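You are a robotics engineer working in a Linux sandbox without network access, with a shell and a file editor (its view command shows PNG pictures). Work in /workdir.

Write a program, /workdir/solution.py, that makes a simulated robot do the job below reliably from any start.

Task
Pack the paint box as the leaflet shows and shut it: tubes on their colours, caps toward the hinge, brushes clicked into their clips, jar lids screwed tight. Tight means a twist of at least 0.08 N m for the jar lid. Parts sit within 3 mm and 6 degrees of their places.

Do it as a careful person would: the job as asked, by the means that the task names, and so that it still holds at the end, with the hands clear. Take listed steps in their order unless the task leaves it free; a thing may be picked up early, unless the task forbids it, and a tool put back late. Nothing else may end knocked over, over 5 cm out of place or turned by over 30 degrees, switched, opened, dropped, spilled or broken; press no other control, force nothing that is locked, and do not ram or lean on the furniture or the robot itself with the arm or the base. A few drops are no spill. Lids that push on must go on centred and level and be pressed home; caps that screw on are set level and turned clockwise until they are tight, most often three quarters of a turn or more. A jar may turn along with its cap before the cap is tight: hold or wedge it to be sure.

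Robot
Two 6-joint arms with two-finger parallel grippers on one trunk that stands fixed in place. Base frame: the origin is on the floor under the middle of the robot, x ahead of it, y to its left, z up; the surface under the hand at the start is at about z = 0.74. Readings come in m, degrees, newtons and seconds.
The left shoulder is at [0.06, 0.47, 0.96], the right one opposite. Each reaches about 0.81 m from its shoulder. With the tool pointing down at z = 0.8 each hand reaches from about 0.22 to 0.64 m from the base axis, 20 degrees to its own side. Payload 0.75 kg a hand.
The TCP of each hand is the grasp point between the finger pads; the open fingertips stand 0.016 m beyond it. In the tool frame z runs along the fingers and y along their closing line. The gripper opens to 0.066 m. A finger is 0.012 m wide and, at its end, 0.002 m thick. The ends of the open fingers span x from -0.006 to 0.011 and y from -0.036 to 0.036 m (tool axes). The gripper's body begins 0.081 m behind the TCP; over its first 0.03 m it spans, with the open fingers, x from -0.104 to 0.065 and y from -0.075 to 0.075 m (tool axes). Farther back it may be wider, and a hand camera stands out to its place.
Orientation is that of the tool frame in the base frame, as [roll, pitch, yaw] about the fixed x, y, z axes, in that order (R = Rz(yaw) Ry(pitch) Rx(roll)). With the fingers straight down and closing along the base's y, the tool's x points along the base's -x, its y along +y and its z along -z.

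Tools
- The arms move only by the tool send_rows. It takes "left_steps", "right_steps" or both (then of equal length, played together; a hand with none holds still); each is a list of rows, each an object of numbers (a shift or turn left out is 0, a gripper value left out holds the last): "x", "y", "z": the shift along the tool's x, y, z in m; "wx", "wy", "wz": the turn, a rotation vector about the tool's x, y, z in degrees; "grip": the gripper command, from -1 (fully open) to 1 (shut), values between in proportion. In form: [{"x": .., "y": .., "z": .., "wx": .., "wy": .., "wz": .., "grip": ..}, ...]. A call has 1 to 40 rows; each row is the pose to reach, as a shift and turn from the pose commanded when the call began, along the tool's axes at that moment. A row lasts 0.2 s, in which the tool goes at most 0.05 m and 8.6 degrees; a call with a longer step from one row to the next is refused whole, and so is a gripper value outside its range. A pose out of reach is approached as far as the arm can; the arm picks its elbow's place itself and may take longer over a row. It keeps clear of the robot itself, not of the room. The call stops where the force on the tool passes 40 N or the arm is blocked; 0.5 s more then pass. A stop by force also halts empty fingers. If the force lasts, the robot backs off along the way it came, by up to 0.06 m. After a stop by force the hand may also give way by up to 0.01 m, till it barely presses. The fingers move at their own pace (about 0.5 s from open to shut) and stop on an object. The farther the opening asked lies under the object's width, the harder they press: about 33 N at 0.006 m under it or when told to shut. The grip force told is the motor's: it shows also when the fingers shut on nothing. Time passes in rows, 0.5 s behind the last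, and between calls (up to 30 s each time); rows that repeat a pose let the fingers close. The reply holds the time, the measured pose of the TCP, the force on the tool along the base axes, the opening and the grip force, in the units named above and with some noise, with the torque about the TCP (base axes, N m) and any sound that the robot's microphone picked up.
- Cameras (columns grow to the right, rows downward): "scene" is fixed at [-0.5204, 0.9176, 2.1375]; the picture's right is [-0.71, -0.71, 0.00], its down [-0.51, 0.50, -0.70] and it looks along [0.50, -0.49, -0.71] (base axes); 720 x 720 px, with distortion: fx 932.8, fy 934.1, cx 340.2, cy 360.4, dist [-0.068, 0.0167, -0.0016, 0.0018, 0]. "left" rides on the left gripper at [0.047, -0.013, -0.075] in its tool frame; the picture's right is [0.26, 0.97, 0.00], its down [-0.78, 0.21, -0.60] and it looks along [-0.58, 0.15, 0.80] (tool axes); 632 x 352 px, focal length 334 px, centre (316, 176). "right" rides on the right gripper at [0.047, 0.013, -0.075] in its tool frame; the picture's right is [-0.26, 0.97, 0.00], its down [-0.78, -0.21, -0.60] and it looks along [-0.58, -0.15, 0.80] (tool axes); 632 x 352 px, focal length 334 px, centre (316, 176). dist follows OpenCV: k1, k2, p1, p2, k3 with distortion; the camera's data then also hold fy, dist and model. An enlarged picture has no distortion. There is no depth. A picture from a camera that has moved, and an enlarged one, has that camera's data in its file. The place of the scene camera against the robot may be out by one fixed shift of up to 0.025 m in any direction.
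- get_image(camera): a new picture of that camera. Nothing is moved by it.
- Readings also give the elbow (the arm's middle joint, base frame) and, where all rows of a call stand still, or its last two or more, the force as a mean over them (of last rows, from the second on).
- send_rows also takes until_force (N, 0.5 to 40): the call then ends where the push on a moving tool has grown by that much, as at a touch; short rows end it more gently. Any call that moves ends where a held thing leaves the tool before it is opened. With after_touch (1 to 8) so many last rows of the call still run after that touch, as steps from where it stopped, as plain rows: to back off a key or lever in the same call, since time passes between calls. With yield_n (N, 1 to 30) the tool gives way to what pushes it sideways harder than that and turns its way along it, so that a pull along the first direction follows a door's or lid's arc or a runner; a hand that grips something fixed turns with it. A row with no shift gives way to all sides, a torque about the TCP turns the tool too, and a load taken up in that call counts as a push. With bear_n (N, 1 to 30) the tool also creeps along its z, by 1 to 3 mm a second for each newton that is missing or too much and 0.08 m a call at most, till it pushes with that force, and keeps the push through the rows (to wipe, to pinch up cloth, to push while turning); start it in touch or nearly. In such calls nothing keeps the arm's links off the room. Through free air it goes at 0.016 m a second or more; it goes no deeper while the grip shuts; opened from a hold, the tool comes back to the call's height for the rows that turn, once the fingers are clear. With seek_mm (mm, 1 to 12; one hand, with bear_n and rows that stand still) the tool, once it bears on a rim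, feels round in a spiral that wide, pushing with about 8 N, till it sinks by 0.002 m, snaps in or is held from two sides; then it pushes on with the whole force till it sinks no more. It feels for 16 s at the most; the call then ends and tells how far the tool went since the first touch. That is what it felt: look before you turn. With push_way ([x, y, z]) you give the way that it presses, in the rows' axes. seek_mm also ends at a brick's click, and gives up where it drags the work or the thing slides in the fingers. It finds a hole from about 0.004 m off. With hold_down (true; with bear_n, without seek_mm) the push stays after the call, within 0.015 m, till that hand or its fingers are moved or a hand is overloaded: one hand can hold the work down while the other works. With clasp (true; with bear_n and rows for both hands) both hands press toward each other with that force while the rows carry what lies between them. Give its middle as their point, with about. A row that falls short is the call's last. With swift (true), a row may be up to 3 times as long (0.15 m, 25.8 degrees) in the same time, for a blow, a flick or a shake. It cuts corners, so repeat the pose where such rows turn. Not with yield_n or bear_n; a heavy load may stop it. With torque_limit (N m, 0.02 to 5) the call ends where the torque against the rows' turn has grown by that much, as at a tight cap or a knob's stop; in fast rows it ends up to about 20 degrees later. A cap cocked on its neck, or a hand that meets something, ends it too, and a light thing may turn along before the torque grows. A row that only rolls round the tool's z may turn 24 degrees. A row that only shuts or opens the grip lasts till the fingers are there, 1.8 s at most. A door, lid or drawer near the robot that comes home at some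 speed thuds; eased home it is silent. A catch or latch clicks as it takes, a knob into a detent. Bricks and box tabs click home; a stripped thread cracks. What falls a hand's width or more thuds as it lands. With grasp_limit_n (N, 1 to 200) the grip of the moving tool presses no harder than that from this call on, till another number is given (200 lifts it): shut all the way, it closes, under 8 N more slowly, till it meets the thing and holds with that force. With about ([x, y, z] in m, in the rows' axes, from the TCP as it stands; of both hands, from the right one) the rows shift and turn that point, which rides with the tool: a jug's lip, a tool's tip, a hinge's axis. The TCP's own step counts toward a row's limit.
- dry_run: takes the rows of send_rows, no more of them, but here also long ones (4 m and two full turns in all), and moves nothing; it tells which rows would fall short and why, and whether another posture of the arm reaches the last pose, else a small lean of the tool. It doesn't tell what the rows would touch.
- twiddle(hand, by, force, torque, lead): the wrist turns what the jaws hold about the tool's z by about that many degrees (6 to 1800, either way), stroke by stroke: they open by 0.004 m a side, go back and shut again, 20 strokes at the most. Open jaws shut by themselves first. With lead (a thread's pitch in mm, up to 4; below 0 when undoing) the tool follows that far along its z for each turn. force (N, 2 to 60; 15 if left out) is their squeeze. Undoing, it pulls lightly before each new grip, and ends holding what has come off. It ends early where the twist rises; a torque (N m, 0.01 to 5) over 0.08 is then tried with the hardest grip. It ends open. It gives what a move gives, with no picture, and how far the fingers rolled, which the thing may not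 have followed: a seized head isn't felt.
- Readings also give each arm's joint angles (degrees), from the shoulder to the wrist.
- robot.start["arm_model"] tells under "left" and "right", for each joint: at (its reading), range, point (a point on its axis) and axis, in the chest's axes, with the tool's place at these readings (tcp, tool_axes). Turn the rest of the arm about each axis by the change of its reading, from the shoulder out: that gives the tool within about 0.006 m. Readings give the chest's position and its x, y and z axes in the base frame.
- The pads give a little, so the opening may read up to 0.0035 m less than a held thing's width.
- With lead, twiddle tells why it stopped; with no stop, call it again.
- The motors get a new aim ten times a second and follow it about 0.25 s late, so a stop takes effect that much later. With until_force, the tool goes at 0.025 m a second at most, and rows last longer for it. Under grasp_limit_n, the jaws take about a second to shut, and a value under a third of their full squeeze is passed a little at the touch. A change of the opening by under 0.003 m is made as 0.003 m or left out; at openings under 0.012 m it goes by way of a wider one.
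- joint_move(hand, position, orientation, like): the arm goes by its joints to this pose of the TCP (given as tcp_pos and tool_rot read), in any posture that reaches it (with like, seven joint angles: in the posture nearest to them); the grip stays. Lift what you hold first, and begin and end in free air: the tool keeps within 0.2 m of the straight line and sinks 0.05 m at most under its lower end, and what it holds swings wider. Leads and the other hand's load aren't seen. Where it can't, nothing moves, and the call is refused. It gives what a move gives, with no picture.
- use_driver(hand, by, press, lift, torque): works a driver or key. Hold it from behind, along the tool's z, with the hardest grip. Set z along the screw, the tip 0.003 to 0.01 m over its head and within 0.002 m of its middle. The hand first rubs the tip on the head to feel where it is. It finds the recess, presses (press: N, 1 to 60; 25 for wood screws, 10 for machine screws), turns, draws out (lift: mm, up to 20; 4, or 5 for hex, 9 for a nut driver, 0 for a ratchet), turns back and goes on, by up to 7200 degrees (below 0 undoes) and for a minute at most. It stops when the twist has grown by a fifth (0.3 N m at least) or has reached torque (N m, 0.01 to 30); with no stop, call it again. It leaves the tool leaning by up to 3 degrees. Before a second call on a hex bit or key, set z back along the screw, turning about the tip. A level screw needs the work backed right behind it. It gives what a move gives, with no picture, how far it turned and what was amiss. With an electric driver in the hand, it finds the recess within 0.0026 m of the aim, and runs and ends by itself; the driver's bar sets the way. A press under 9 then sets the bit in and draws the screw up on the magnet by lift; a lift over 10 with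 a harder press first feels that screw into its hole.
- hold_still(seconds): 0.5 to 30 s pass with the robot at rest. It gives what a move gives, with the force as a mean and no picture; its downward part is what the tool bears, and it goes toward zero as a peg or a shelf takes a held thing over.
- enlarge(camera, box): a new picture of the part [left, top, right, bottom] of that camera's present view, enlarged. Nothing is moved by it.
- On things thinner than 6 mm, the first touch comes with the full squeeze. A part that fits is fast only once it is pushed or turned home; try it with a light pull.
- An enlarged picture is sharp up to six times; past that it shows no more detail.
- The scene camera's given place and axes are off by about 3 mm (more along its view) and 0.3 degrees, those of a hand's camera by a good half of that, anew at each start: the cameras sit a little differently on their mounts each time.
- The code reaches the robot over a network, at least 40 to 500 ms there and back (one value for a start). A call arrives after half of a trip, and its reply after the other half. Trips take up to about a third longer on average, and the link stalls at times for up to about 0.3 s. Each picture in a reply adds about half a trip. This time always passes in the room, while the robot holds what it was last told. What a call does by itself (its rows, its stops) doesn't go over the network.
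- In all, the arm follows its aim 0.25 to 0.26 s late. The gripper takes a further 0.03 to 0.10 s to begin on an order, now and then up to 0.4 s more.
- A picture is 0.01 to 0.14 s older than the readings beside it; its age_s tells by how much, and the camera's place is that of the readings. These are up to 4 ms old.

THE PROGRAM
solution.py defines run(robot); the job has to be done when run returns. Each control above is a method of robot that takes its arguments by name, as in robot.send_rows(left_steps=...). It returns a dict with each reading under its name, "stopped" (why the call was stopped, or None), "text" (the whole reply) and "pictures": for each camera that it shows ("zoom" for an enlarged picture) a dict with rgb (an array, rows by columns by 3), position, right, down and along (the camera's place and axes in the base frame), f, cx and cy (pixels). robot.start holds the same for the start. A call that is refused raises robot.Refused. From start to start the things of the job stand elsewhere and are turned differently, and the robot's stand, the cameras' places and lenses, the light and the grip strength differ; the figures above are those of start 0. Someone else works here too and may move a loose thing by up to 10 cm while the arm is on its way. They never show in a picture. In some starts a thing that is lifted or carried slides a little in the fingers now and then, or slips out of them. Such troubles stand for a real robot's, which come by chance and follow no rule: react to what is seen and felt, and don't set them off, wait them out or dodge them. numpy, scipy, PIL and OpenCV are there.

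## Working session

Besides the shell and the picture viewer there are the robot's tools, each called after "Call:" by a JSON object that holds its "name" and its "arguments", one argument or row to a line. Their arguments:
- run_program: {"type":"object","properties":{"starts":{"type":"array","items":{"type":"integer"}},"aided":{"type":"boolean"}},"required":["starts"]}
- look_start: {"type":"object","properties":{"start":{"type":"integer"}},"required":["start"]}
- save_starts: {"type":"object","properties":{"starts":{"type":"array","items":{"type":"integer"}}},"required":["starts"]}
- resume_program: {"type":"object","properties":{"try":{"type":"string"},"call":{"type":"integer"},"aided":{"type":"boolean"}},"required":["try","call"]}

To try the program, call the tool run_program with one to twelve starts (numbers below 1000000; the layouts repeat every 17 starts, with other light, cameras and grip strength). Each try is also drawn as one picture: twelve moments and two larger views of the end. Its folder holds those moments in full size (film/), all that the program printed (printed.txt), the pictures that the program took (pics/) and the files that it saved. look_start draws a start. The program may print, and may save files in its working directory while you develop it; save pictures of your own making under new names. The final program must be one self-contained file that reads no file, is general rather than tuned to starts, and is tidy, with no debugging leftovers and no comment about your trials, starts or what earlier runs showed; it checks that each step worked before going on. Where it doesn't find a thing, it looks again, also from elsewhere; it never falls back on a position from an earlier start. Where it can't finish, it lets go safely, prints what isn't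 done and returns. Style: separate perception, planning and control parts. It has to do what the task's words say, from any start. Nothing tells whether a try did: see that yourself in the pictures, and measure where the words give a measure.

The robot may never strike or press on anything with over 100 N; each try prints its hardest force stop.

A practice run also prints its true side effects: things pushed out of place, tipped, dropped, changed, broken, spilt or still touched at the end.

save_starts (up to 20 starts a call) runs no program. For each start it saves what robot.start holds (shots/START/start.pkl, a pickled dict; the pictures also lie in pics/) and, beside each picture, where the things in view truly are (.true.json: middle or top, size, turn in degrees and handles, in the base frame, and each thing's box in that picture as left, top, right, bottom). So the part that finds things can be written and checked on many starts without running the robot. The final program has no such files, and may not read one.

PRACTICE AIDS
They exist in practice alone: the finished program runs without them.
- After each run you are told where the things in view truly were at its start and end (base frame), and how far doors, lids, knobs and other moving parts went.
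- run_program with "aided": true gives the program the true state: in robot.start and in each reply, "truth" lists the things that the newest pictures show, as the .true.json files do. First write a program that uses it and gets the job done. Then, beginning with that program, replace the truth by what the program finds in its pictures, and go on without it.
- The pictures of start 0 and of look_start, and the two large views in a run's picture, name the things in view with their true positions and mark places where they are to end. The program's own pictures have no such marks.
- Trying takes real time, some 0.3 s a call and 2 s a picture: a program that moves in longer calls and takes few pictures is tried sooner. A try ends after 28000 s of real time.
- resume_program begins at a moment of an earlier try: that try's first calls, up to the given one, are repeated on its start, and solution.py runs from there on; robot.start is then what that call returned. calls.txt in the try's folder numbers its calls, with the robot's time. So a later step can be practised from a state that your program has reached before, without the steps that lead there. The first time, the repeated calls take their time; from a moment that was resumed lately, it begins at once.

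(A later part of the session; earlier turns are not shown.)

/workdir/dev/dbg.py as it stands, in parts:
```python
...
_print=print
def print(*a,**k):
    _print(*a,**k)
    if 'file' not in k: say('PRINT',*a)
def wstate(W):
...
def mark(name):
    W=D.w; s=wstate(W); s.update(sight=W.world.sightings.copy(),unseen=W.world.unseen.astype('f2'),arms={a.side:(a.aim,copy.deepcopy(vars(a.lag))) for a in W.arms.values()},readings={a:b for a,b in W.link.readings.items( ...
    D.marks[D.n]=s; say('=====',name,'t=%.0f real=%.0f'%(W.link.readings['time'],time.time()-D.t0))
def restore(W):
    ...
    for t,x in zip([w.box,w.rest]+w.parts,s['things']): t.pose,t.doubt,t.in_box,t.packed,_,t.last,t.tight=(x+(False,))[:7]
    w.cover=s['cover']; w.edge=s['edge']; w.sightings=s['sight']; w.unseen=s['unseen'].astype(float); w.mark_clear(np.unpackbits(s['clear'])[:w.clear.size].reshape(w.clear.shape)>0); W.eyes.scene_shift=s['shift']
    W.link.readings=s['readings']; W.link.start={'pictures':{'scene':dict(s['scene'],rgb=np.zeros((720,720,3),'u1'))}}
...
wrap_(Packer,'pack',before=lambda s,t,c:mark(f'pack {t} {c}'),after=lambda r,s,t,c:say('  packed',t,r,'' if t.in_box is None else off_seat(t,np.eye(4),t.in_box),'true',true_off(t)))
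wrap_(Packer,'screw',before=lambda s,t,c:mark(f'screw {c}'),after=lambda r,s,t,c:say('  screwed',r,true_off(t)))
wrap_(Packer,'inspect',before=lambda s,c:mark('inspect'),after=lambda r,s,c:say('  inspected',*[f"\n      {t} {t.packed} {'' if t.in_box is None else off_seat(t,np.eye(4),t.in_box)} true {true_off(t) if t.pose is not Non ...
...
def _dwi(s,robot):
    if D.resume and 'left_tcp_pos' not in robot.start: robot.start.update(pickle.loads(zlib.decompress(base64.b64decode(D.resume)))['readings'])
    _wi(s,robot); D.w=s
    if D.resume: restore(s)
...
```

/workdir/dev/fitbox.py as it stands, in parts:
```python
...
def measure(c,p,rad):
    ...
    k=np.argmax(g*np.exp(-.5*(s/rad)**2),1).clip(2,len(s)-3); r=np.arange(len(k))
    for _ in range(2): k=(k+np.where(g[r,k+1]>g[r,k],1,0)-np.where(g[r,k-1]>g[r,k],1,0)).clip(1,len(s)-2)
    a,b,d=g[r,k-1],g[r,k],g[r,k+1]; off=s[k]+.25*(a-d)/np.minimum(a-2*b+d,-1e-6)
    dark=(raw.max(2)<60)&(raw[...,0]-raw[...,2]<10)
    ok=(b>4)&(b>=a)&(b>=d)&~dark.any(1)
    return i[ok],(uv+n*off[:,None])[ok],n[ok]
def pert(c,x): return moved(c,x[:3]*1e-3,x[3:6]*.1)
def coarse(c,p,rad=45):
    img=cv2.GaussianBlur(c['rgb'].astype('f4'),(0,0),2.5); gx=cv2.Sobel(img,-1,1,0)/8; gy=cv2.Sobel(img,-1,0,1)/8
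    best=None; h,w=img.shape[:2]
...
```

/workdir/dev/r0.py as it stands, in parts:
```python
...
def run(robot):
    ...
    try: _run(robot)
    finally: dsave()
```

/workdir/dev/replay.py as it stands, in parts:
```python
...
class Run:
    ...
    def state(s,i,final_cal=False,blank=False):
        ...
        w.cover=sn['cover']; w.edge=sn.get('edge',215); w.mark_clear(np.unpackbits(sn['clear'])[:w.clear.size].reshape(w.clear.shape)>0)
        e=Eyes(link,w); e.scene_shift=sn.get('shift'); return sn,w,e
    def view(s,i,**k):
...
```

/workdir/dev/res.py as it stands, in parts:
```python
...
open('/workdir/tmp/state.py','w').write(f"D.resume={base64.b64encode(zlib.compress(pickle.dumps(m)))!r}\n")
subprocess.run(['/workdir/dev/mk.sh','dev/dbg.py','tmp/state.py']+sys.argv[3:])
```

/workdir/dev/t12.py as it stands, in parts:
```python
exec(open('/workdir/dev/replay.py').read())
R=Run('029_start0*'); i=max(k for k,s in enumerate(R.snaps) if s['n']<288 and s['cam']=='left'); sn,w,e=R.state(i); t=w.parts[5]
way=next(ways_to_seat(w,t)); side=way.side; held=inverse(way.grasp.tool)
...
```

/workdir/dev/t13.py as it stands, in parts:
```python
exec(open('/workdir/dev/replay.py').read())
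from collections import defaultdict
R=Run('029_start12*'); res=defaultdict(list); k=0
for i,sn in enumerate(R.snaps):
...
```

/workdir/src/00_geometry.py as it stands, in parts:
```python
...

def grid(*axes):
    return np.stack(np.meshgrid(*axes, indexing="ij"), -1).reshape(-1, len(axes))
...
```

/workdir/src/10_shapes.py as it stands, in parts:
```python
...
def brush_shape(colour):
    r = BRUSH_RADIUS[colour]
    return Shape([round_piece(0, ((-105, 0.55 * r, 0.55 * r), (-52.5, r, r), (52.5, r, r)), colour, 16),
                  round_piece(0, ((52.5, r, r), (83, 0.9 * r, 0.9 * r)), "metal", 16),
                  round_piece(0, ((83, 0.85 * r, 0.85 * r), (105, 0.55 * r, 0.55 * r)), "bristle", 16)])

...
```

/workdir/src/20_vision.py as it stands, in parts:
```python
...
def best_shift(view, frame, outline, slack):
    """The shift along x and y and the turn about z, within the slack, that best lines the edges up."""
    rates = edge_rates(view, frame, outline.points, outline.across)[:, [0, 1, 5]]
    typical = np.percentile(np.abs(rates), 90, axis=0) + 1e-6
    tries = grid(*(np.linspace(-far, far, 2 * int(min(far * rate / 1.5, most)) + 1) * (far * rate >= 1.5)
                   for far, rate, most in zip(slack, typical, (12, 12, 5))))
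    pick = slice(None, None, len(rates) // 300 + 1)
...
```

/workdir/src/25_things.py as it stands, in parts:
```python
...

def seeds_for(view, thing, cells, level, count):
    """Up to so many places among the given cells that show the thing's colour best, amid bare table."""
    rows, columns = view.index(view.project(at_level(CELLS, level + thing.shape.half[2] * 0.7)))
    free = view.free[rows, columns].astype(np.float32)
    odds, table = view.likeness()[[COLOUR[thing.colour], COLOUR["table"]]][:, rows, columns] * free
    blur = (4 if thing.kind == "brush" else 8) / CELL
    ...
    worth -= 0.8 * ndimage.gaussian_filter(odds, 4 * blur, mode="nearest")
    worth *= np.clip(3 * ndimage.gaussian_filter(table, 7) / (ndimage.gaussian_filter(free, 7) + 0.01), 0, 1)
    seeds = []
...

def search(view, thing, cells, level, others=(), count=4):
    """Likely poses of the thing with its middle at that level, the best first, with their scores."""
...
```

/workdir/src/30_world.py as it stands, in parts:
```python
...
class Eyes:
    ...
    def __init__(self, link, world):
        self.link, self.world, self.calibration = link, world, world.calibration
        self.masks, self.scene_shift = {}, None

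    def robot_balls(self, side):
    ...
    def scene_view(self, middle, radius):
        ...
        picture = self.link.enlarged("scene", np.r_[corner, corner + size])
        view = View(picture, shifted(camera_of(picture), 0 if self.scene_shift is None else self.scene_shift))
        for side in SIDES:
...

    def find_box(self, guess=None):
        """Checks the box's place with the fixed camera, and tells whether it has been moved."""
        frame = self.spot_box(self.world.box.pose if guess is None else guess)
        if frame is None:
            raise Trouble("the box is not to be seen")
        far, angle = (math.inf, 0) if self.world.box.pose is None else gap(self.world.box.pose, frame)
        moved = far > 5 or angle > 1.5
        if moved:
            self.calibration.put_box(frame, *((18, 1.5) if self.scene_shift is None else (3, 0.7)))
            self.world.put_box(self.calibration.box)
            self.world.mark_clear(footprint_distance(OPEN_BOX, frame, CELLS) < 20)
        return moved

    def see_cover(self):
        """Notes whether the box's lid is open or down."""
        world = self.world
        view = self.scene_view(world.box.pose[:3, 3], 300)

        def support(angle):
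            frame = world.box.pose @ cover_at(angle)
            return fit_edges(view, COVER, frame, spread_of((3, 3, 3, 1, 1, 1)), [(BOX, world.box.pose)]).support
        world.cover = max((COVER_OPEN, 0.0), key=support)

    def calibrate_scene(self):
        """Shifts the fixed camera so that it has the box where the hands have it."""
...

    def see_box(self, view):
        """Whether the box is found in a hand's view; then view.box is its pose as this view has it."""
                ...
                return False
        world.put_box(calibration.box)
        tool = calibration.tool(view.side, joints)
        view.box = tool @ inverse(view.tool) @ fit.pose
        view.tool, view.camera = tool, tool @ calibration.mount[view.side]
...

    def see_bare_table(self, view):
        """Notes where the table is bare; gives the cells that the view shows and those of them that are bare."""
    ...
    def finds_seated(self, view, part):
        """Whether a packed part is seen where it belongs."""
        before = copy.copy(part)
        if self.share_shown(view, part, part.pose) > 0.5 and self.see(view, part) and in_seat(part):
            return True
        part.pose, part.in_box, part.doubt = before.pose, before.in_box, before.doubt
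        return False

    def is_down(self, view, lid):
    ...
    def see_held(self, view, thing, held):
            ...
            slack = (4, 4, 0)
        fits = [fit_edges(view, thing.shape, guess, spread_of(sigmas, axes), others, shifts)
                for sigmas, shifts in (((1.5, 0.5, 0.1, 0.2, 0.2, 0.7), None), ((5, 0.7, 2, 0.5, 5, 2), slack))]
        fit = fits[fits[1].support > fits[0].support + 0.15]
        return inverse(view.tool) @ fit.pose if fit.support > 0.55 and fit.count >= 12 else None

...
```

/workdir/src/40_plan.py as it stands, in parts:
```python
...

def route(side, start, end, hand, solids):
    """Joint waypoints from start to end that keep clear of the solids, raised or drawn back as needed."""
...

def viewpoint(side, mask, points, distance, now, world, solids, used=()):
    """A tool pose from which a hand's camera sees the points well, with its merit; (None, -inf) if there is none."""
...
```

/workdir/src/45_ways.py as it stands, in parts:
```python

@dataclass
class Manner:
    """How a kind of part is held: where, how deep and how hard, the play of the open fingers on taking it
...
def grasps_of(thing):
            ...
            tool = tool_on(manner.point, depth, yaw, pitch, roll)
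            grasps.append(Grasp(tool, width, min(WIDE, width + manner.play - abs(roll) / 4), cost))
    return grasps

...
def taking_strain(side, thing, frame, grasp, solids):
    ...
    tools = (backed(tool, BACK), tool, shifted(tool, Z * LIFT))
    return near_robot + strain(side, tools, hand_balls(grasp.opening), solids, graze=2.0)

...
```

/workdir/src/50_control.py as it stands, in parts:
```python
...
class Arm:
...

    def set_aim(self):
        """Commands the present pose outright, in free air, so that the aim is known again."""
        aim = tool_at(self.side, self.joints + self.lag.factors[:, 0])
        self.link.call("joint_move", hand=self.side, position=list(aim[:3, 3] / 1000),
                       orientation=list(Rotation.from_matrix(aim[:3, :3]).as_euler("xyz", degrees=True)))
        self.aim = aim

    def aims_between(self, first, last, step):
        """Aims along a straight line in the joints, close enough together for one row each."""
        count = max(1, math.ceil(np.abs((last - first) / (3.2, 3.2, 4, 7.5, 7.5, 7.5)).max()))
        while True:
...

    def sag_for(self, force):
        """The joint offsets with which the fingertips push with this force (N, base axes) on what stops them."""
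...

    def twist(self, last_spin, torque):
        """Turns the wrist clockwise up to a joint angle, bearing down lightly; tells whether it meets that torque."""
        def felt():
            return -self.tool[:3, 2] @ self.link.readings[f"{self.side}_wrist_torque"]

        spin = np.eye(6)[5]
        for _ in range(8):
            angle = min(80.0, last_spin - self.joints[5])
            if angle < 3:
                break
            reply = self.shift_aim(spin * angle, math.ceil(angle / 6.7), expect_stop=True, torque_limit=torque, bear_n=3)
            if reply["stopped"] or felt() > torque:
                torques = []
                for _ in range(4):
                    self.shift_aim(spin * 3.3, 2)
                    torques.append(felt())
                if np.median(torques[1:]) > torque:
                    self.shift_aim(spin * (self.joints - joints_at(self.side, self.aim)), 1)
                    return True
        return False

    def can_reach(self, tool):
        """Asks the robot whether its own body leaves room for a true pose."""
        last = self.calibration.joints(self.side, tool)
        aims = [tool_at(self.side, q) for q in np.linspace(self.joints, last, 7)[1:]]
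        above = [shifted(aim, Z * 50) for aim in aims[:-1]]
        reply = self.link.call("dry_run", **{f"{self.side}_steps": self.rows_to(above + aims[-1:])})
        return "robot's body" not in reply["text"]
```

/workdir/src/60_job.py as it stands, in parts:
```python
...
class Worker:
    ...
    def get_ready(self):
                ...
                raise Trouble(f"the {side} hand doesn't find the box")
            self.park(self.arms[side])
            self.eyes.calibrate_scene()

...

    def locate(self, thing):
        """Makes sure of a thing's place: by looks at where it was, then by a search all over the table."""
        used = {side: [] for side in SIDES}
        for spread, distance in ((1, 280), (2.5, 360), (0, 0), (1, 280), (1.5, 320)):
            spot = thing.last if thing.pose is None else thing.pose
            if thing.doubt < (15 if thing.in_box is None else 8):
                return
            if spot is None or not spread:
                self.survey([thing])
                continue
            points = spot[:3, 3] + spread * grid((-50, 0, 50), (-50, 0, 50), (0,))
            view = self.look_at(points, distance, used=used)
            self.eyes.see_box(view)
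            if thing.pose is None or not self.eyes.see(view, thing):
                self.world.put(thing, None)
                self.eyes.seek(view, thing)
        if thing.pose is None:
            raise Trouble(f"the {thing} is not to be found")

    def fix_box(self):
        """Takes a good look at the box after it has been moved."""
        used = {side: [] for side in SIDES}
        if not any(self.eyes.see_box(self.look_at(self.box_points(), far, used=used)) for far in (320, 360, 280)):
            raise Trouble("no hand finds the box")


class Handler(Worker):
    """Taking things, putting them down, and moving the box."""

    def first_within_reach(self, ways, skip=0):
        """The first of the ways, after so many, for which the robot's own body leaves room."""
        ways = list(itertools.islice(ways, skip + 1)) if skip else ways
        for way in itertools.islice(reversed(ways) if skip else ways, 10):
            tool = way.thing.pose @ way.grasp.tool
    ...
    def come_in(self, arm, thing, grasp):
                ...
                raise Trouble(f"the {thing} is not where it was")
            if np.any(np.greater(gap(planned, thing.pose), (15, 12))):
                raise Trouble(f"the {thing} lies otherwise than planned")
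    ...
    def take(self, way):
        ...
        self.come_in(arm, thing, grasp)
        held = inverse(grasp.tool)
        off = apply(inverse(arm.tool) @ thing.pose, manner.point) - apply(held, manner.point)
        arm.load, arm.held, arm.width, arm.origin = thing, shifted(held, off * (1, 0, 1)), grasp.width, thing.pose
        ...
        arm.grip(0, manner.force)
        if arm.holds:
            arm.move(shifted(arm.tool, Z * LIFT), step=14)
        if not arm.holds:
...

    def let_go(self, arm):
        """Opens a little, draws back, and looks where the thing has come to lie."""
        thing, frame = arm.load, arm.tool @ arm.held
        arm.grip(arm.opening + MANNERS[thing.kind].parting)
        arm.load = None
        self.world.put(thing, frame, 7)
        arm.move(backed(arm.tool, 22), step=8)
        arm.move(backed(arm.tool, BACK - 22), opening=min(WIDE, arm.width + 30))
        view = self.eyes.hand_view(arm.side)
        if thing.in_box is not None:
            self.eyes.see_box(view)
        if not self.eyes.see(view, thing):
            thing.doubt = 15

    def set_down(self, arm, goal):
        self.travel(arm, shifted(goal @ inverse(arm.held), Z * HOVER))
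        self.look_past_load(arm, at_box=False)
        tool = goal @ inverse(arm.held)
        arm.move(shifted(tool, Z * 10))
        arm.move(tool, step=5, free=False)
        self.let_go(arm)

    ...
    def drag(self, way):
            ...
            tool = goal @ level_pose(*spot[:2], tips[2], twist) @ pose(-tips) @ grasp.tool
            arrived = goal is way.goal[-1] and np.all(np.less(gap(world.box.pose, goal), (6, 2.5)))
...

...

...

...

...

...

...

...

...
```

View /workdir/tmp/a.png

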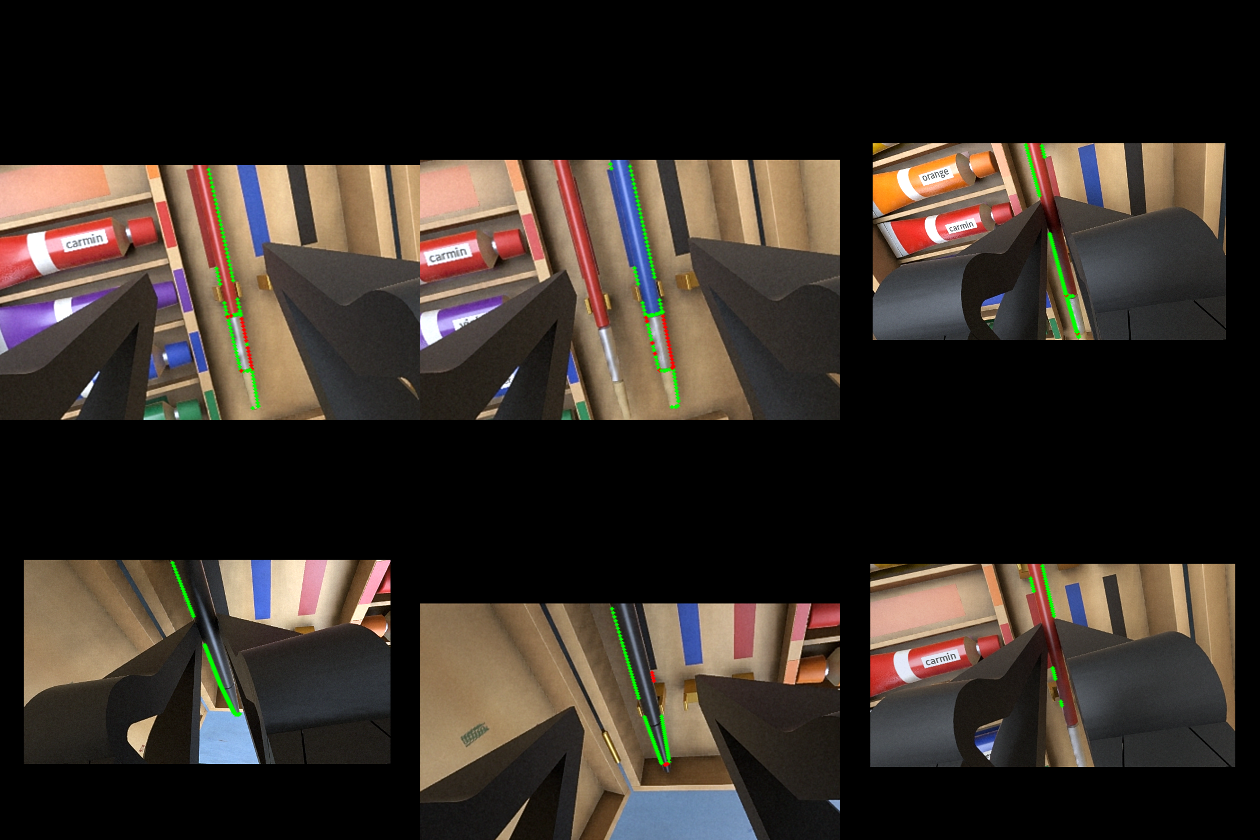

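```bash
cd /workdir; cat dev/ed.py; cat > tmp/fix1.py <<'E'
exec(open('/workdir/dev/ed.py').read())
# --- shapes / vision
rep('10',"""(-52.5, r, r), (52.5, r, r)), colour, 16),
                  round_piece(0, ((52.5, r, r), (83, 0.9 * r, 0.9 * r)), "metal", 16),
                  round_piece(0, ((83, 0.85 * r, 0.85 * r), (105, 0.55 * r, 0.55 * r)), "bristle", 16)])""",
"""(-52.5, r, r), (52, r, r)), colour, 16),
                  round_piece(0, ((52, r, r), (82.3, 0.9 * r, 0.9 * r)), "metal", 16),
                  round_piece(0, ((82.3, 0.85 * r, 0.85 * r), (104.3, 0.55 * r, 0.55 * r)), "bristle", 16)])""")
rep('20',"""            rates = edge_rates(view, frame, outline.points, outline.across)
            weighted = rates.T * trust""","""            rates = edge_rates(view, frame, outline.points, outline.across)
            # An edge that runs almost along an axis tells nothing of the place along it.
            rates[:, :2] *= np.abs(rates[:, :2]) > 0.13 * norm(rates[:, :3])[:, None]
            weighted = rates.T * trust""")
rep('20',"""    rates = edge_rates(view, frame, outline.points, outline.across)[:, [0, 1, 5]]
    typical = np.percentile(np.abs(rates), 90, axis=0) + 1e-6""","""    rates = firm_rates(view, frame, outline)[:, [0, 1, 5]]
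    typical = np.percentile(np.abs(rates), 97, axis=0) + 1e-6""")
rep('20',"""            rates = edge_rates(view, frame, outline.points, outline.across)
            # An edge that runs almost along an axis tells nothing of the place along it.
            rates[:, :2] *= np.abs(rates[:, :2]) > 0.13 * norm(rates[:, :3])[:, None]
""","""            rates = firm_rates(view, frame, outline)
""")
rep('20',"""@dataclass
class Fit:""","""def firm_rates(view, frame, outline):
    \"\"\"The edge rates, but an edge that runs almost along x or y tells nothing of the place along that axis.\"\"\"
    rates = edge_rates(view, frame, outline.points, outline.across)
    rates[:, :2] *= np.abs(rates[:, :2]) > 0.13 * norm(rates[:, :3])[:, None]
    return rates


@dataclass
class Fit:""")
rep('25','''def seeds_for(view, thing, cells, level, count):
    """Up to so many places among the given cells that show the thing's colour best, amid bare table."""''','''def seeds_for(view, thing, cells, level, count, amid):
    """Up to so many places among the given cells that show the thing's colour best, amid another colour."""''')
rep('25','''    odds, table = view.likeness()[[COLOUR[thing.colour], COLOUR["table"]]][:, rows, columns] * free''','''    odds, ground = view.likeness()[[COLOUR[thing.colour], COLOUR[amid]]][:, rows, columns] * free''')
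rep('25','3 * ndimage.gaussian_filter(table, 7)','3 * ndimage.gaussian_filter(ground, 7)')
rep('25','def search(view, thing, cells, level, others=(), count=4):','def search(view, thing, cells, level, others=(), count=4, amid="table"):')
rep('25','seeds_for(view, thing, cells, level, count):\n        score','seeds_for(view, thing, cells, level, count, amid):\n        score')
# --- world
rep('30',"        self.masks, self.scene_shift = {}, None\n","        self.masks, self.scene_shift = {}, np.zeros(3)\n        self.sighting, self.hands_saw_box = None, False\n")
rep('30',"shifted(camera_of(picture), 0 if self.scene_shift is None else self.scene_shift)","shifted(camera_of(picture), self.scene_shift)")
cut('30','    def find_box(self','    def see_cover','''    def find_box(self, guess=None):
        """Checks the box's place with the fixed camera, and tells whether it has been moved.

        While the box stays put, that camera's pose is shifted till it has the box where the hands have it.
        """
        world = self.world
        frame = self.spot_box(world.box.pose if guess is None else guess)
        if frame is None:
            raise Trouble("the box is not to be seen")
        moved = not any(known is not None and is_near(known, frame, 4, 1.3) for known in (self.sighting, world.box.pose))
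        if moved:
            self.calibration.put_box(frame, *((3, 0.7) if self.scene_shift.any() else (18, 1.5)))
            world.put_box(self.calibration.box)
            world.mark_clear(footprint_distance(OPEN_BOX, frame, CELLS) < 20)
            self.sighting = frame
        elif self.hands_saw_box:
            shift = world.box.pose[:3, 3] - frame[:3, 3]
            self.scene_shift, self.sighting = self.scene_shift + shift, shifted(frame, shift)
        self.hands_saw_box = False
        return moved

''')
cut('30','    def calibrate_scene','    def see_box','')
rep('30',"        world.put_box(calibration.box)\n        tool = calibration","        world.put_box(calibration.box)\n        self.hands_saw_box = True\n        tool = calibration")
rep('00','def grid(*axes):','''def is_near(first, second, distance, angle):
    return bool(np.all(np.less(gap(first, second), (distance, angle))))


def grid(*axes):''')
rep('30','''    def see_bare_table(self, view):''','''    def seek_in_box(self, view, thing):
        """Whether the thing is found in its seat, or astray in or on the box."""
        world, spread = self.world, spread_of((8, 8, 6, 10, 10, 8 if thing.period > 1 else 0.1))
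        slack, others = (4, 4, 5 * (thing.period > 1)), self.world.bodies(thing)
        guesses = [(1.0, world.box.pose @ thing.seat)]
        cells = footprint_distance(BOX_HULL, world.box.pose, CELLS) < 10
        for rise in (12, 30):
            guesses += search(view, thing, cells, TABLE + rise + thing.height, others, 3, "floor")
        ratings = [self.rate(view, thing, guess, spread, slack) for score, guess in guesses if score > 0.33]
        rating, frame = max(ratings, key=first_of)
        twins = [other for other in world.known(thing) if other.kind == thing.kind and other.colour == thing.colour]
        if rating < 1.35 or any(gap(twin.pose, frame)[0] < 20 for twin in twins):
            return False
        world.put(thing, frame, 12)
        return True

    def see_bare_table(self, view):''')
cut('30','        fits = [fit_edges(view, thing.shape, guess, spread_of(sigmas, axes)','        return inverse(view.tool) @ fit.pose if','''        cases = (((1.5, 0.5, 0.25, 0.2, 0.2, 0.7), None, 0), ((5, 0.5, 0.25, 0.2, 0.2, 0.7), slack, 0.03),
                 ((5, 0.7, 2, 0.5, 5, 2), slack, 0.15))
        fits = [fit_edges(view, thing.shape, guess, spread_of(sigmas, axes), others, shifts) for sigmas, shifts, _ in cases]
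        fit = fits[np.argmax([fit.support - handicap for fit, (_, _, handicap) in zip(fits, cases)])]
''')
# --- route
cut('40','def route(','def viewpoint','''def places_round(side, joints):
    """Joints that have the tool raised, drawn toward the shoulder, moved aside or backed along its axis."""
    tool = tool_at(side, joints)
    back = unit((SHOULDER[side] - tool[:3, 3]) * (1, 1, 0))
    shifts = grid((0, 40, 90, 150, 220, 290), (0, 60, 130, 210, 300), (0, -70, 70))[1:] @ (Z, back, np.cross(Z, back))
    tools = [shifted(tool, shift) for shift in np.r_[shifts, np.outer((-40, -90), tool[:3, 2])]]
    places = (joints_at(side, each) for each in tools if each[0, 3] > min(255, tool[0, 3] - 1))
    return [place for place in places if joint_room(place) > -2 and np.abs(place - joints).max() < 100]


def route(side, start, end, hand, solids):
    """Joint waypoints from start to end that keep clear of the solids, by a wide margin if there is room."""
    def room(joints):
        return solids.clearance(arm_balls(side, joints, hand))

    ends = [(tool_at(side, joints)[:3, 3], room(joints)) for joints in (start, end)]
    places = np.array([start, end] + places_round(side, start) + places_round(side, end))
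    for wanted, share, growth in ((22, 0.75, 0.15), (10, 0.4, 0.05)):
        def is_free(joints):
            place = tool_at(side, joints)[:3, 3]
            margins = (min(share * left, left - 1) + growth * norm(place - spot) for spot, left in ends)
            return room(joints) >= min(wanted, *margins)
        way = shortest_way(places, is_free)
        if way:
            return way
    raise Trouble("the arm has no free way")


def shortest_way(places, is_free):
    """The shortest way from the first of these joints to the second; a stretch is checked only once it is wanted."""
    def passable(first, second):
        count = max(1, math.ceil(np.abs((second - first) / (1.6, 1.6, 1.6, 4, 4, 8)).max()))
        return all(is_free(first + (second - first) * k / count) for k in sorted(range(1, count), key=lambda k: -(k & -k)))

    usable = functools.cache(lambda index: index < 2 or is_free(places[index]))
    left, waiting, reached = joint_cost(places, places[1]), [(0.0, 0.0, (0,))], set()
    for _ in range(6000):
        if not waiting:
            break
        _, cost, way = heapq.heappop(waiting)
        if way[-1] in reached or not usable(way[-1]) or (len(way) > 1 and not passable(*places[list(way[-2:])])):
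            continue
        if way[-1] == 1:
            return list(places[list(way[1:])])
        reached.add(way[-1])
        for index, more in enumerate(cost + 6 + joint_cost(places[way[-1]], places)):
            if index not in reached:
                heapq.heappush(waiting, (more + 1.3 * left[index], more, way + (index,)))
    return None


''')
# --- grasps
rep('45','''            grasps.append(Grasp(tool, width, min(WIDE, width + manner.play - abs(roll) / 4), cost))''','''            grasps.append(Grasp(tool, width, min(WIDE, width + manner.play - abs(roll) / 4), cost))
            grasps.append(Grasp(tool, width, width + 6, cost + 9))''')
rep('45','''    return near_robot + strain(side, tools, hand_balls(grasp.opening), solids, graze=2.0)''','''    return near_robot + strain(side, tools, hand_balls(grasp.opening), solids, 2.0 if thing.in_box is None else 0.8)''')
# --- control
cut('50','    def set_aim','    def aims_between','''    def set_aim(self):
        """Commands the present pose outright, in free air, so that the aim is known again."""
        self.aim = tool_at(self.side, self.joints + self.lag.factors[:, 0])
        try:
            self.link.call("joint_move", hand=self.side, position=list(self.aim[:3, 3] / 1000),
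                           orientation=list(Rotation.from_matrix(self.aim[:3, :3]).as_euler("xyz", degrees=True)))
        except Trouble:
            self.aim = tool_at(self.side, self.joints + self.lag.at(self.joints))

''')
rep('50','''    def sag_for(self, force):''','''    def release(self, play):
        """Opens by so much; only then is the limit on the grip lifted, in case a finger has met a wall."""
        opening = self.opening + play
        self.grip(opening)
        if self.opening < opening - 0.8:
            self.grip(opening, 200)

    def sag_for(self, force):''')
cut('50','    def twist(self','    def can_reach','''    def twist(self, last_spin, torque):
        """Turns the wrist clockwise up to a joint angle, bearing down lightly; tells whether it meets that torque."""
        def felt():
            return -self.tool[:3, 2] @ self.link.readings[f"{self.side}_wrist_torque"]

        def spin_by(angle, rows, **options):
            stopped = self.shift_aim(spin * angle, rows, expect_stop=True, **options)["stopped"]
            astray = np.abs(apply(self.tool, PAD * Z) - axis + 3 * Z).max() > 9 or abs(self.opening - width) > 2.5
            if astray or (stopped and "torque" not in stopped):
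                raise Trouble("the fingers have lost their hold in turning")
            return stopped

        spin, axis, width = np.eye(6)[5], apply(self.tool, PAD * Z), self.opening
        for _ in range(8):
            angle = min(80.0, last_spin - self.joints[5])
            if angle < 3:
                break
            if spin_by(angle, math.ceil(angle / 6.7), torque_limit=torque, bear_n=3) or felt() > torque:
                torques = []
                for _ in range(4):
                    spin_by(3.3, 2)
                    torques.append(felt())
                if np.median(torques[1:]) > torque:
                    self.shift_aim(spin * (self.joints - joints_at(self.side, self.aim)), 1)
                    return True
        return False

''')
# --- job
rep('60','''            self.park(self.arms[side])
            self.eyes.calibrate_scene()''','''            self.park(self.arms[side])
            self.eyes.find_box()''')
cut('60','    def locate(self','    def fix_box','''    def locate(self, thing):
        """Makes sure of a thing's place: by looks at where it was, then into the box, then all over the table."""
        world, eyes, used = self.world, self.eyes, {side: [] for side in SIDES}
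        for spread, distance in ((1, 250), (2.5, 360), (None, 300), (0, 0), (None, 280), (1, 280), (1.5, 320)):
            spot = thing.last if thing.pose is None else thing.pose
            if thing.doubt < (15 if thing.in_box is None else 8):
                return
            if spread == 0:
                self.survey([thing])
            elif spot is not None:
                in_box = spread is None and thing.pose is None
                points = self.box_points() if in_box else spot[:3, 3] + (spread or 1) * grid(*[(-50, 0, 50)] * 2, (0,))
                view = self.look_at(points, distance, used=used)
                box_shows = eyes.see_box(view)
                if thing.pose is None or not eyes.see(view, thing):
                    world.put(thing, None)
                    if not eyes.seek(view, thing) and box_shows:
                        eyes.seek_in_box(view, thing)
        if thing.pose is None:
            raise Trouble(f"the {thing} is not to be found")

    def hover(self, arm, tool, opening=None):
        """Takes an arm to a pose given in the box's frame, and follows if the box is moved meanwhile."""
        for _ in range(3):
            self.travel(arm, self.world.box.pose @ tool, opening)
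            before = self.world.box.pose
            if not self.eyes.find_box():
                return
            if not is_near(before, self.world.box.pose, 12, 4):
                break
        raise Trouble("the box has been moved")

''')
rep('60',"            if np.any(np.greater(gap(planned, thing.pose), (15, 12))):","            if not is_near(planned, thing.pose, 15, 12):")
cut('60',"        held = inverse(grasp.tool)\n","        if arm.holds:\n            arm.move(shifted(arm.tool, Z * LIFT)",'''        arm.load, arm.held, arm.width, arm.origin = thing, inverse(grasp.tool), grasp.width, thing.pose
        self.world.put_in_hand(thing, thing.pose)
        arm.grip(0, manner.force)
        off = apply(inverse(arm.tool) @ thing.pose, manner.point) - apply(arm.held, manner.point)
        arm.held = shifted(arm.held, off * (1, 0, 1))
''')
cut('60','    def let_go(self','    def set_down','''    def let_go(self, arm):
        """Opens a little and gives the thing that was held."""
        thing, frame = arm.load, arm.tool @ arm.held
        arm.release(MANNERS[thing.kind].parting)
        arm.load = None
        self.world.put(thing, frame, 7)
        return thing

    def draw_back(self, arm, thing):
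        """Takes the hand clear and looks where the thing has come to lie."""
        arm.move(backed(arm.tool, 22), step=8)
        arm.move(backed(arm.tool, BACK - 22), opening=min(WIDE, arm.width + 30))
        view = self.eyes.hand_view(arm.side)
        if thing.in_box is not None:
            self.eyes.see_box(view)
        if not self.eyes.see(view, thing):
            thing.doubt = 15

''')
rep('60',"        arm.move(tool, step=5, free=False)\n        self.let_go(arm)","        arm.move(tool, step=5, free=False)\n        self.draw_back(arm, self.let_go(arm))")
rep('60',"np.all(np.less(gap(world.box.pose, goal), (6, 2.5)))","is_near(world.box.pose, goal, 6, 2.5)")
cut('60','    def recover(self','    def place_for_load','''    def withdraw(self, arm):
        """Takes a hand out from among the things, along its axis or upward, whichever the joints allow."""
        if arm.load is None:
            arm.grip(min(WIDE, arm.opening + 8))
        tools = [backed(arm.tool, LIFT), shifted(arm.tool, Z * 40)][arm.load is not None:]
        tools = [tool for tool in tools if joint_room(joints_at(arm.side, tool)) > -3]
        if tools:
            arm.move(tools[0], step=10, free=False)
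        else:
            arm.follow([np.clip(arm.joints - (0, 6, 0, 0, 0, 0), JOINT_LOW, JOINT_HIGH)], step=15, free=False)

    def recover(self):
        """After trouble: draws the hands back, and puts down what they still hold."""
        for arm in self.arms.values():
            if arm.load is not None and not arm.holds:
                self.world.put_in_hand(arm.load, arm.tool @ arm.held)
                self.world.put(arm.load, None)
                arm.load = None
            if solids_of(self.world, arm.load).clearance(arm_balls(arm.side, arm.joints, hand_balls(arm.opening))) < 25:
                self.withdraw(arm)
            arm.set_aim()
        self.eyes.find_box()
        for arm in self.arms.values():
            if arm.load is not None:
                self.set_down(arm, self.place_for_load(arm))

''')
cut('60','    def pack(self','    def screw(self','''    def pack(self, thing, count):
        """Takes a thing to its seat, by way of a better spot on the table if no grasp suits both ends."""
        self.bring_box()
        self.locate(thing)
        if thing.kind == "brush" or not in_seat(thing):
            way = self.first_within_reach(ways_to_seat(self.world, thing), count // 2)
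            if way is None:
                self.set_aside(thing, [self.world.box.pose], count // 2)
                return False
            self.take(way)
            self.insert(self.arms[way.side], way.goal)
        if thing.kind != "brush":
            thing.packed = in_seat(thing) or not self.unseated([thing], 2)
        return thing.packed

    def insert(self, arm, seat):
        """Lines the held thing up over its seat by looks, lowers it in, and lets go. A brush has to click."""
        thing, manner, clicked = arm.load, MANNERS[arm.load.kind], Listener(self.link, "snap")
        self.hover(arm, shifted(seat @ inverse(arm.held), Z * HOVER))
        for count, nudge in enumerate(NUDGES):
            for height in (manner.entry + 7, manner.entry)[count > 0:]:
                tool = self.look_past_load(arm) @ seat @ inverse(arm.held)
                tool = shifted(tool, tool[:3, :2] @ nudge * (1, 1, 0))
                arm.settle(shifted(tool, Z * height))
            if self.lower(arm, tool):
                break
            self.calibration.loosen_box(1, 0.3)
            arm.move(shifted(tool, Z * (manner.entry + 7)), step=8)
        else:
            raise Trouble(f"the {thing} doesn't go in")
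        self.let_go(arm)
        if thing.kind == "brush":
            try:
                self.click_in(arm, thing, clicked)
            finally:
                thing.packed = clicked()
        self.draw_back(arm, thing)

    def lower(self, arm, tool):
        """Whether the held thing goes down into its seat. It is tried gently first, as it may meet a rim."""
        kind = arm.load.kind
        probe, end, give = {"tube": (3, 0, 3), "brush": (0, 0, 2.8), "lid": (1, -1, 3)}.get(kind, (7.5, 0, 1.9))
        arm.move(shifted(tool, Z * probe), step=4, free=False)
        if (apply(arm.tool, PAD) - apply(tool, PAD))[2] > probe + give:
            return False
        if kind == "tube":
            arm.settle(shifted(tool, Z * 2), within=1.2, tries=2)
        if end < probe:
            arm.move(shifted(tool, Z * end), step=3, free=False)
        return True

    def click_in(self, arm, brush, clicked):
        """Presses a brush that lies in its clips with the tips of the nearly shut fingers."""
        if clicked():
            return
        top = apply(self.world.box.pose @ brush.seat, Z * BRUSH_RADIUS[brush.colour])
        touch = shifted(arm.tool, top - apply(arm.tool, PAD))
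        arm.move(backed(arm.tool, 16), step=8)
        arm.grip(3)
        arm.settle(shifted(touch, Z * 7), within=1.0)
        arm.move(shifted(touch, -Z * 1.5), step=4, free=False)
        arm.press((6, 12, 18, 24, 30), lambda: clicked() or not is_near(arm.tool, touch, 6, 8))

    def unseated(self, parts, looks):
        """Those of the parts that aren't seen in their seats in so many good looks; their poses are in doubt then."""
        used = {side: [] for side in SIDES}
        for _ in range(looks):
            if parts:
                points = [apply(self.world.box.pose @ part.seat, part.shape.half * grid((-1, 1), (-1, 1), (1,)))
                          for part in parts]
                view = self.look_at(np.concatenate(points), 200 if len(parts) == 1 else 250, used=used)
                if self.eyes.see_box(view):
                    parts = [part for part in parts if not self.eyes.finds_seated(view, part)]
        for part in parts:
            part.packed, part.doubt = False, 15
        return parts

''')
cut('60','    def inspect(self','    def shut(self','''    def inspect(self, count):
        """Looks into the box once more; what isn't seen in its seat counts as not packed."""
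        world = self.world
        self.eyes.find_box()
        open_jars = [jar for jar, lid in zip(world.jars, world.lids) if not lid.packed]
        self.unseated([part for part in world.tubes + [world.tin] + open_jars + world.lids if part.packed], 4)
        return True

''')
rep('60','''        self.travel(arm, backed(tool, 40), 0)
        if self.eyes.find_box():
            raise Trouble("the box has been moved")
''','''        tool = inverse(self.world.box.pose) @ tool
        self.hover(arm, backed(tool, 40), 0)
        tool = self.world.box.pose @ tool
''')
rep('60','''        arm, tools = self.arms[side], shutting_tools(self.world.box.pose, *choice)
        self.travel(arm, tools[0], SHUTTING[0][2])
        if self.eyes.find_box():
            raise Trouble("the box has been moved")
        for tool, (angle, _, opening, _) in zip(tools[1:], SHUTTING[1:]):
            arm.move(tool, opening''','''        arm, tools = self.arms[side], shutting_tools(np.eye(4), *choice)
        self.hover(arm, tools[0], SHUTTING[0][2])
        for tool, (angle, _, opening, _) in zip(tools[1:], SHUTTING[1:]):
            arm.move(self.world.box.pose @ tool, opening''')
cut('60','        for _ in range(3):\n            for group','            self.attempt(self.inspect','''        for _ in range(2):
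            for group in (world.tubes, world.brushes, [world.tin] + world.jars, world.lids):
                for part in group * 2:
                    if not part.packed:
                        self.attempt(self.pack, part, tries=4)
                    if part.kind == "lid" and part.packed and not part.tight:
                        self.attempt(self.screw, part, tries=3)
''')
rep('60','''        if count and not self.pack(lid, count):
            return False
''','''        if count and self.unseated([lid], 3) and not self.pack(lid, count):
            return False
''')
rep('60','''            first_spin = arm.joints[5]
            resisted = arm.twist(LAST_SPIN, TWIST)
            self.world.put(lid, shifted(lid.pose, Z * THREAD_PITCH * (first_spin - arm.joints[5]) / 360), 5)
            arm.grip(grasp.width + 8)
''','''            first_spin = arm.joints[5]
            resisted = arm.twist(LAST_SPIN, TWIST)
            self.world.put(lid, shifted(lid.pose, Z * THREAD_PITCH * (first_spin - arm.joints[5]) / 360), 5)
            arm.release(9)
''')
rep('30','''        before = copy.copy(part)
        if self.share_shown(view, part, part.pose) > 0.5 and self.see(view, part) and in_seat(part):
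            return True
''','''        before = copy.copy(part)
        if part.in_box is None or norm((part.in_box - part.seat)[:2, 3]) > 5:
            self.world.put(part, self.world.box.pose @ part.seat, 7)
        if self.share_shown(view, part, part.pose) > 0.5 and self.see(view, part) and in_seat(part):
            return True
''')
rep('30','Whether a packed part is seen where it belongs.','Whether a part is seen where it belongs; if not, its known pose stays as it was.')
# --- debug
rep('dev/dbg.py',"def print(*a,**k):\n    _print(*a,**k)\n    if 'file' not in k: say('PRINT',*a)","""class Cap(BaseException): pass
D.troubles=0; D.cap=7; D.tmax=1900
def print(*a,**k):
    anew=str(a[0]).startswith('Trying anew')
    if not anew: _print(*a,**k)
    if 'file' not in k: say('PRINT',*a)
    D.troubles+=anew
    if anew and D.troubles>D.cap: raise Cap""")
rep('dev/dbg.py',"    D.marks[D.n]=s;","    if W.link.readings['time']-D.tstart>D.tmax: raise Cap\n    s['eyes']=(W.eyes.sighting,W.eyes.hands_saw_box); D.marks[D.n]=s;")
rep('dev/dbg.py',"W.eyes.scene_shift=s['shift']","W.eyes.scene_shift=s['shift']; W.eyes.sighting,W.eyes.hands_saw_box=s.get('eyes',(None,True))")
rep('dev/dbg.py',"    _wi(s,robot); D.w=s","    _wi(s,robot); D.w=s; D.tstart=robot.start['time']")
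rep('dev/dbg.py',"wrap_(Packer,'screw'","wrap_(Packer,'click_in',lambda r,s,arm,b,c:say('  click_in',c(),apply(inverse(s.world.box.pose@b.seat)@arm.tool,PAD)))\nwrap_(Eyes,'seek_in_box',lambda r,s,v,t:say('  seek_in_box',t,r,err(t,t.pose)))\nwrap_(Eyes,'find_box',lambda r,s,*a:r and say('  box moved',s.world.box.pose[:2,3]))\nwrap_(Handler,'set_aside',before=lambda s,t,*a:say('  aside',t))\nwrap_(Packer,'screw'")
rep('dev/r0.py',"    finally: dsave()","    except Cap: print('CAPPED')\n    finally: dsave()")
rep('dev/replay.py',"e.scene_shift=sn.get('shift')","e.scene_shift=np.zeros(3) if sn.get('shift') is None else sn['shift']")
E
python3 tmp/fix1.py && python3 dev/t12.py | tail -3
```

```text
import glob
def rep(f,a,b,n=1):
    p=glob.glob(f'/workdir/src/{f}*.py')[0] if f[0].isdigit() else '/workdir/'+f; s=open(p).read()
    assert s.count(a)>=1,(f,a); assert n==0 or s.count(a)==n,(f,a,s.count(a)); open(p,'w').write(s.replace(a,b))
def cut(f,a,b,new):
    "replace from the start of a up to the start of b (None: the end)"
    p=glob.glob(f'/workdir/src/{f}*.py')[0] if f[0].isdigit() else '/workdir/'+f; s=open(p).read()
    assert s.count(a)==1,(f,a,s.count(a)); i=s.index(a); j=len(s) if b is None else s.index(b,i+1); open(p,'w').write(s[:i]+new+s[j:])
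220   32/  30   45/  30   48/  30   48/  30   35/  30
290    9/  30   34/  30   37/  30   37/  30   31/  30
[array([-13.21,  34.03,  64.26, -23.09,  53.72,  42.58]), array([-29.5 ,  15.02,  67.79, -10.87,  63.82,  19.03]), array([-64.99,  31.25,  69.58,  34.15,  66.07, -74.02]), array([-72.86,  44.39,  76.38,  41.7 ,  54.77, -94.78])]
```

```bash
cd /workdir; cat > dev/t14.py <<'E'
# seek_in_box: false / true positives
exec(open('/workdir/dev/replay.py').read())
import random
for name,lo,hi in(('029_start12',10,700),('029_start0',10,480)):
  R=Run(name+'*'); idx=[i for i,s in enumerate(R.snaps) if lo<s['n']<hi and s['cam']!='scene' and s['file'] and s['held'][s['cam']][0] is None]; random.seed(1); random.shuffle(idx); n=0
  for i in idx:
    sn,w,e,v=R.view(i)
    if not 230<norm(v.eye-w.box.pose[:3,3])<420 or not e.see_box(v): continue
    out=[]; t0=time.time()
    for t in w.parts[:12]+w.parts[13:14]:
        old=copy.copy(t); inb=t.in_box is not None; w.put(t,None); r=e.seek_in_box(v,t)
        if r or inb: out.append(f"{t}:{'ok' if r and inb and gap(t.pose,old.pose)[0]<5 else 'miss' if not r else 'FALSE'+str(t.in_box[:3,3].round())}")
        t.pose,t.in_box,t.doubt=old.pose,old.in_box,old.doubt
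    print(name,sn['n'],'%.1fs'%((time.time()-t0)/13),*out); n+=1
    if n>=6: break
E
python3 dev/t14.py
```

```text
029_start12 332 1.3s yellow tube:miss red tube:miss purple tube:miss blue tube:miss green tube:miss
029_start12 402 1.3s yellow tube:miss red tube:miss purple tube:miss blue tube:miss green tube:miss
029_start12 85 1.4s white tube:FALSE[-122.  -52.   23.]
029_start12 21 1.5s white tube:FALSE[-114.  -69.   19.]
029_start12 411 1.8s yellow tube:miss red tube:ok purple tube:ok blue tube:ok green tube:miss
029_start12 377 1.4s yellow tube:miss red tube:ok purple tube:ok blue tube:FALSE[ 39. -51.  23.] green tube:ok
029_start0 102 1.9s
029_start0 22 1.5s white tube:FALSE[-107.  -67.   36.]
029_start0 55 0.9s
029_start0 93 1.8s white tube:FALSE[-120.  -36.   23.]
029_start0 76 1.5s
029_start0 72 1.5s
```

```bash
cd /workdir; cat > dev/t15.py <<'E'
exec(open('/workdir/dev/replay.py').read())
_r=Eyes.rate
def rate(s,v,t,g,sp,sl):
    o=s.world.bodies(t); f=fit_edges(v,t.shape,g,sp,o,sl); (sc,),(sh,)=colour_scores(v,t,f.pose,np.zeros((1,3)),o); r=_r(s,v,t,g,sp,sl)
    if r[0]>0.9 or gap(g,s.world.box.pose@t.seat)[0]<.1: print('    ',t,'%.2f sup %.2f n %d col %.2f sh %.2f'%(r[0],f.support,f.count,sc,sh),apply(inverse(s.world.box.pose),f.pose[:3,3]).round())
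    return r
Eyes.rate=rate
for name,ns in(('029_start12',((332,(0,1,3)),(21,(0,)),(85,(0,)),(411,(0,1,6)))),('029_start0',((22,(0,)),(93,(0,))))):
  R=Run(name+'*')
  for n,ks in ns:
    sn,w,e,v=R.view(R.index(n)); e.see_box(v); print(name,n,'%.0f'%norm(v.eye-w.box.pose[:3,3]),[t['centre'] for t in sn['truth'] if 'white' in t['name']])
    for k in ks:
        t=w.parts[k]; old=copy.copy(t); w.put(t,None); e.seek_in_box(v,t); t.pose,t.in_box,t.doubt=old.pose,old.in_box,old.doubt
E
python3 dev/t15.py; python3 dev/pics.py 029_start12 332 21 411
```

```text
029_start12 332 300 [[0.32, 0.199, 0.757]]
     white tube -0.00 sup 0.00 n 0 col 0.00 sh 0.00 [-125.  -51.   18.]
     yellow tube -0.00 sup 0.00 n 0 col 0.00 sh 0.00 [-92. -51.  18.]
     red tube -0.00 sup 0.00 n 0 col 0.03 sh 0.01 [-26. -51.  18.]
029_start12 21 400 [[0.475, 0.276, 0.749]]
     white tube 1.16 sup 0.69 n 32 col 0.48 sh 0.75 [-120.  -52.   11.]
     white tube 1.37 sup 0.71 n 38 col 0.67 sh 0.76 [-114.  -69.   19.]
     white tube 1.29 sup 0.63 n 51 col 0.68 sh 0.75 [-97. -76.  38.]
029_start12 85 284 [[0.32, 0.198, 0.757]]
     white tube 1.57 sup 0.83 n 120 col 0.74 sh 1.00 [-122.  -52.   23.]
     white tube 1.58 sup 0.84 n 120 col 0.74 sh 1.00 [-122.  -52.   23.]
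     white tube 1.21 sup 0.61 n 82 col 0.60 sh 0.86 [-121.  -84.   18.]
     white tube 1.60 sup 0.85 n 120 col 0.75 sh 1.00 [-122.  -52.   23.]
029_start12 411 309 [[0.32, 0.199, 0.757]]
     white tube 0.00 sup 0.91 n 23 col 0.58 sh 0.18 [-121.  -50.   16.]
     white tube 0.92 sup 0.72 n 46 col 0.31 sh 0.38 [-99. -46.  42.]
     yellow tube 1.07 sup 0.71 n 38 col 0.49 sh 0.31 [-93. -50.  14.]
     green tube 0.00 sup 1.00 n 24 col 0.53 sh 0.10 [ 74. -49.  16.]
029_start0 22 353 [[0.344, 0.23, 0.749]]
     white tube 1.23 sup 0.70 n 40 col 0.58 sh 0.61 [-121.  -52.   16.]
     white tube 1.43 sup 0.78 n 49 col 0.69 sh 0.66 [-115.  -66.   23.]
     white tube 1.45 sup 0.83 n 52 col 0.66 sh 0.65 [-107.  -67.   36.]
029_start0 93 338 [[0.344, 0.23, 0.749]]
     white tube 1.25 sup 0.76 n 85 col 0.48 sh 0.98 [-123.  -52.   14.]
     white tube 1.20 sup 0.64 n 96 col 0.57 sh 0.92 [-120.  -67.   21.]
     white tube 1.35 sup 0.71 n 89 col 0.65 sh 1.00 [-120.  -36.   23.]
     white tube 1.20 sup 0.66 n 86 col 0.54 sh 0.95 [-108.  -79.   47.]
     white tube 1.19 sup 0.62 n 94 col 0.58 sh 0.94 [-108.  -36.   54.]
```

View /workdir/tmp/a.png

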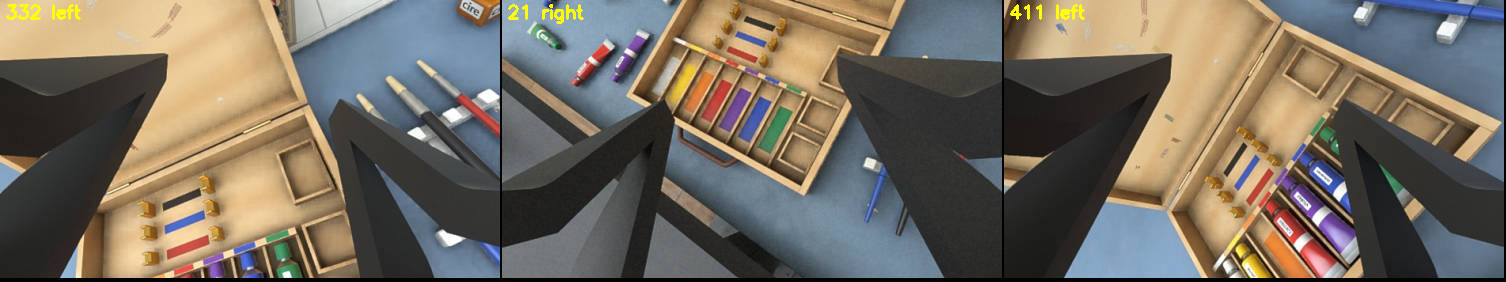

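```bash
cd /workdir; cat > tmp/fix2.py <<'E'
exec(open('/workdir/dev/ed.py').read())
rep('30','if rating < 1.35 or any(','if rating < 1.5 or any(')
rep('30','''        if part.in_box is None or norm((part.in_box - part.seat)[:2, 3]) > 5:
            self.world.put(part, self.world.box.pose @ part.seat, 7)
''','')
rep('30','''        if self.share_shown(view, part, part.pose) > 0.5 and self.see(view, part) and in_seat(part):''','''        if part.in_box is not None and self.share_shown(view, part, part.pose) > 0.5 and self.see(view, part) and in_seat(part):''')
E
python3 tmp/fix2.py; dev/mk.sh dev/dbg.py dev/r0.py; cp -r src tmp/src_030
```

```text
(no output)
```

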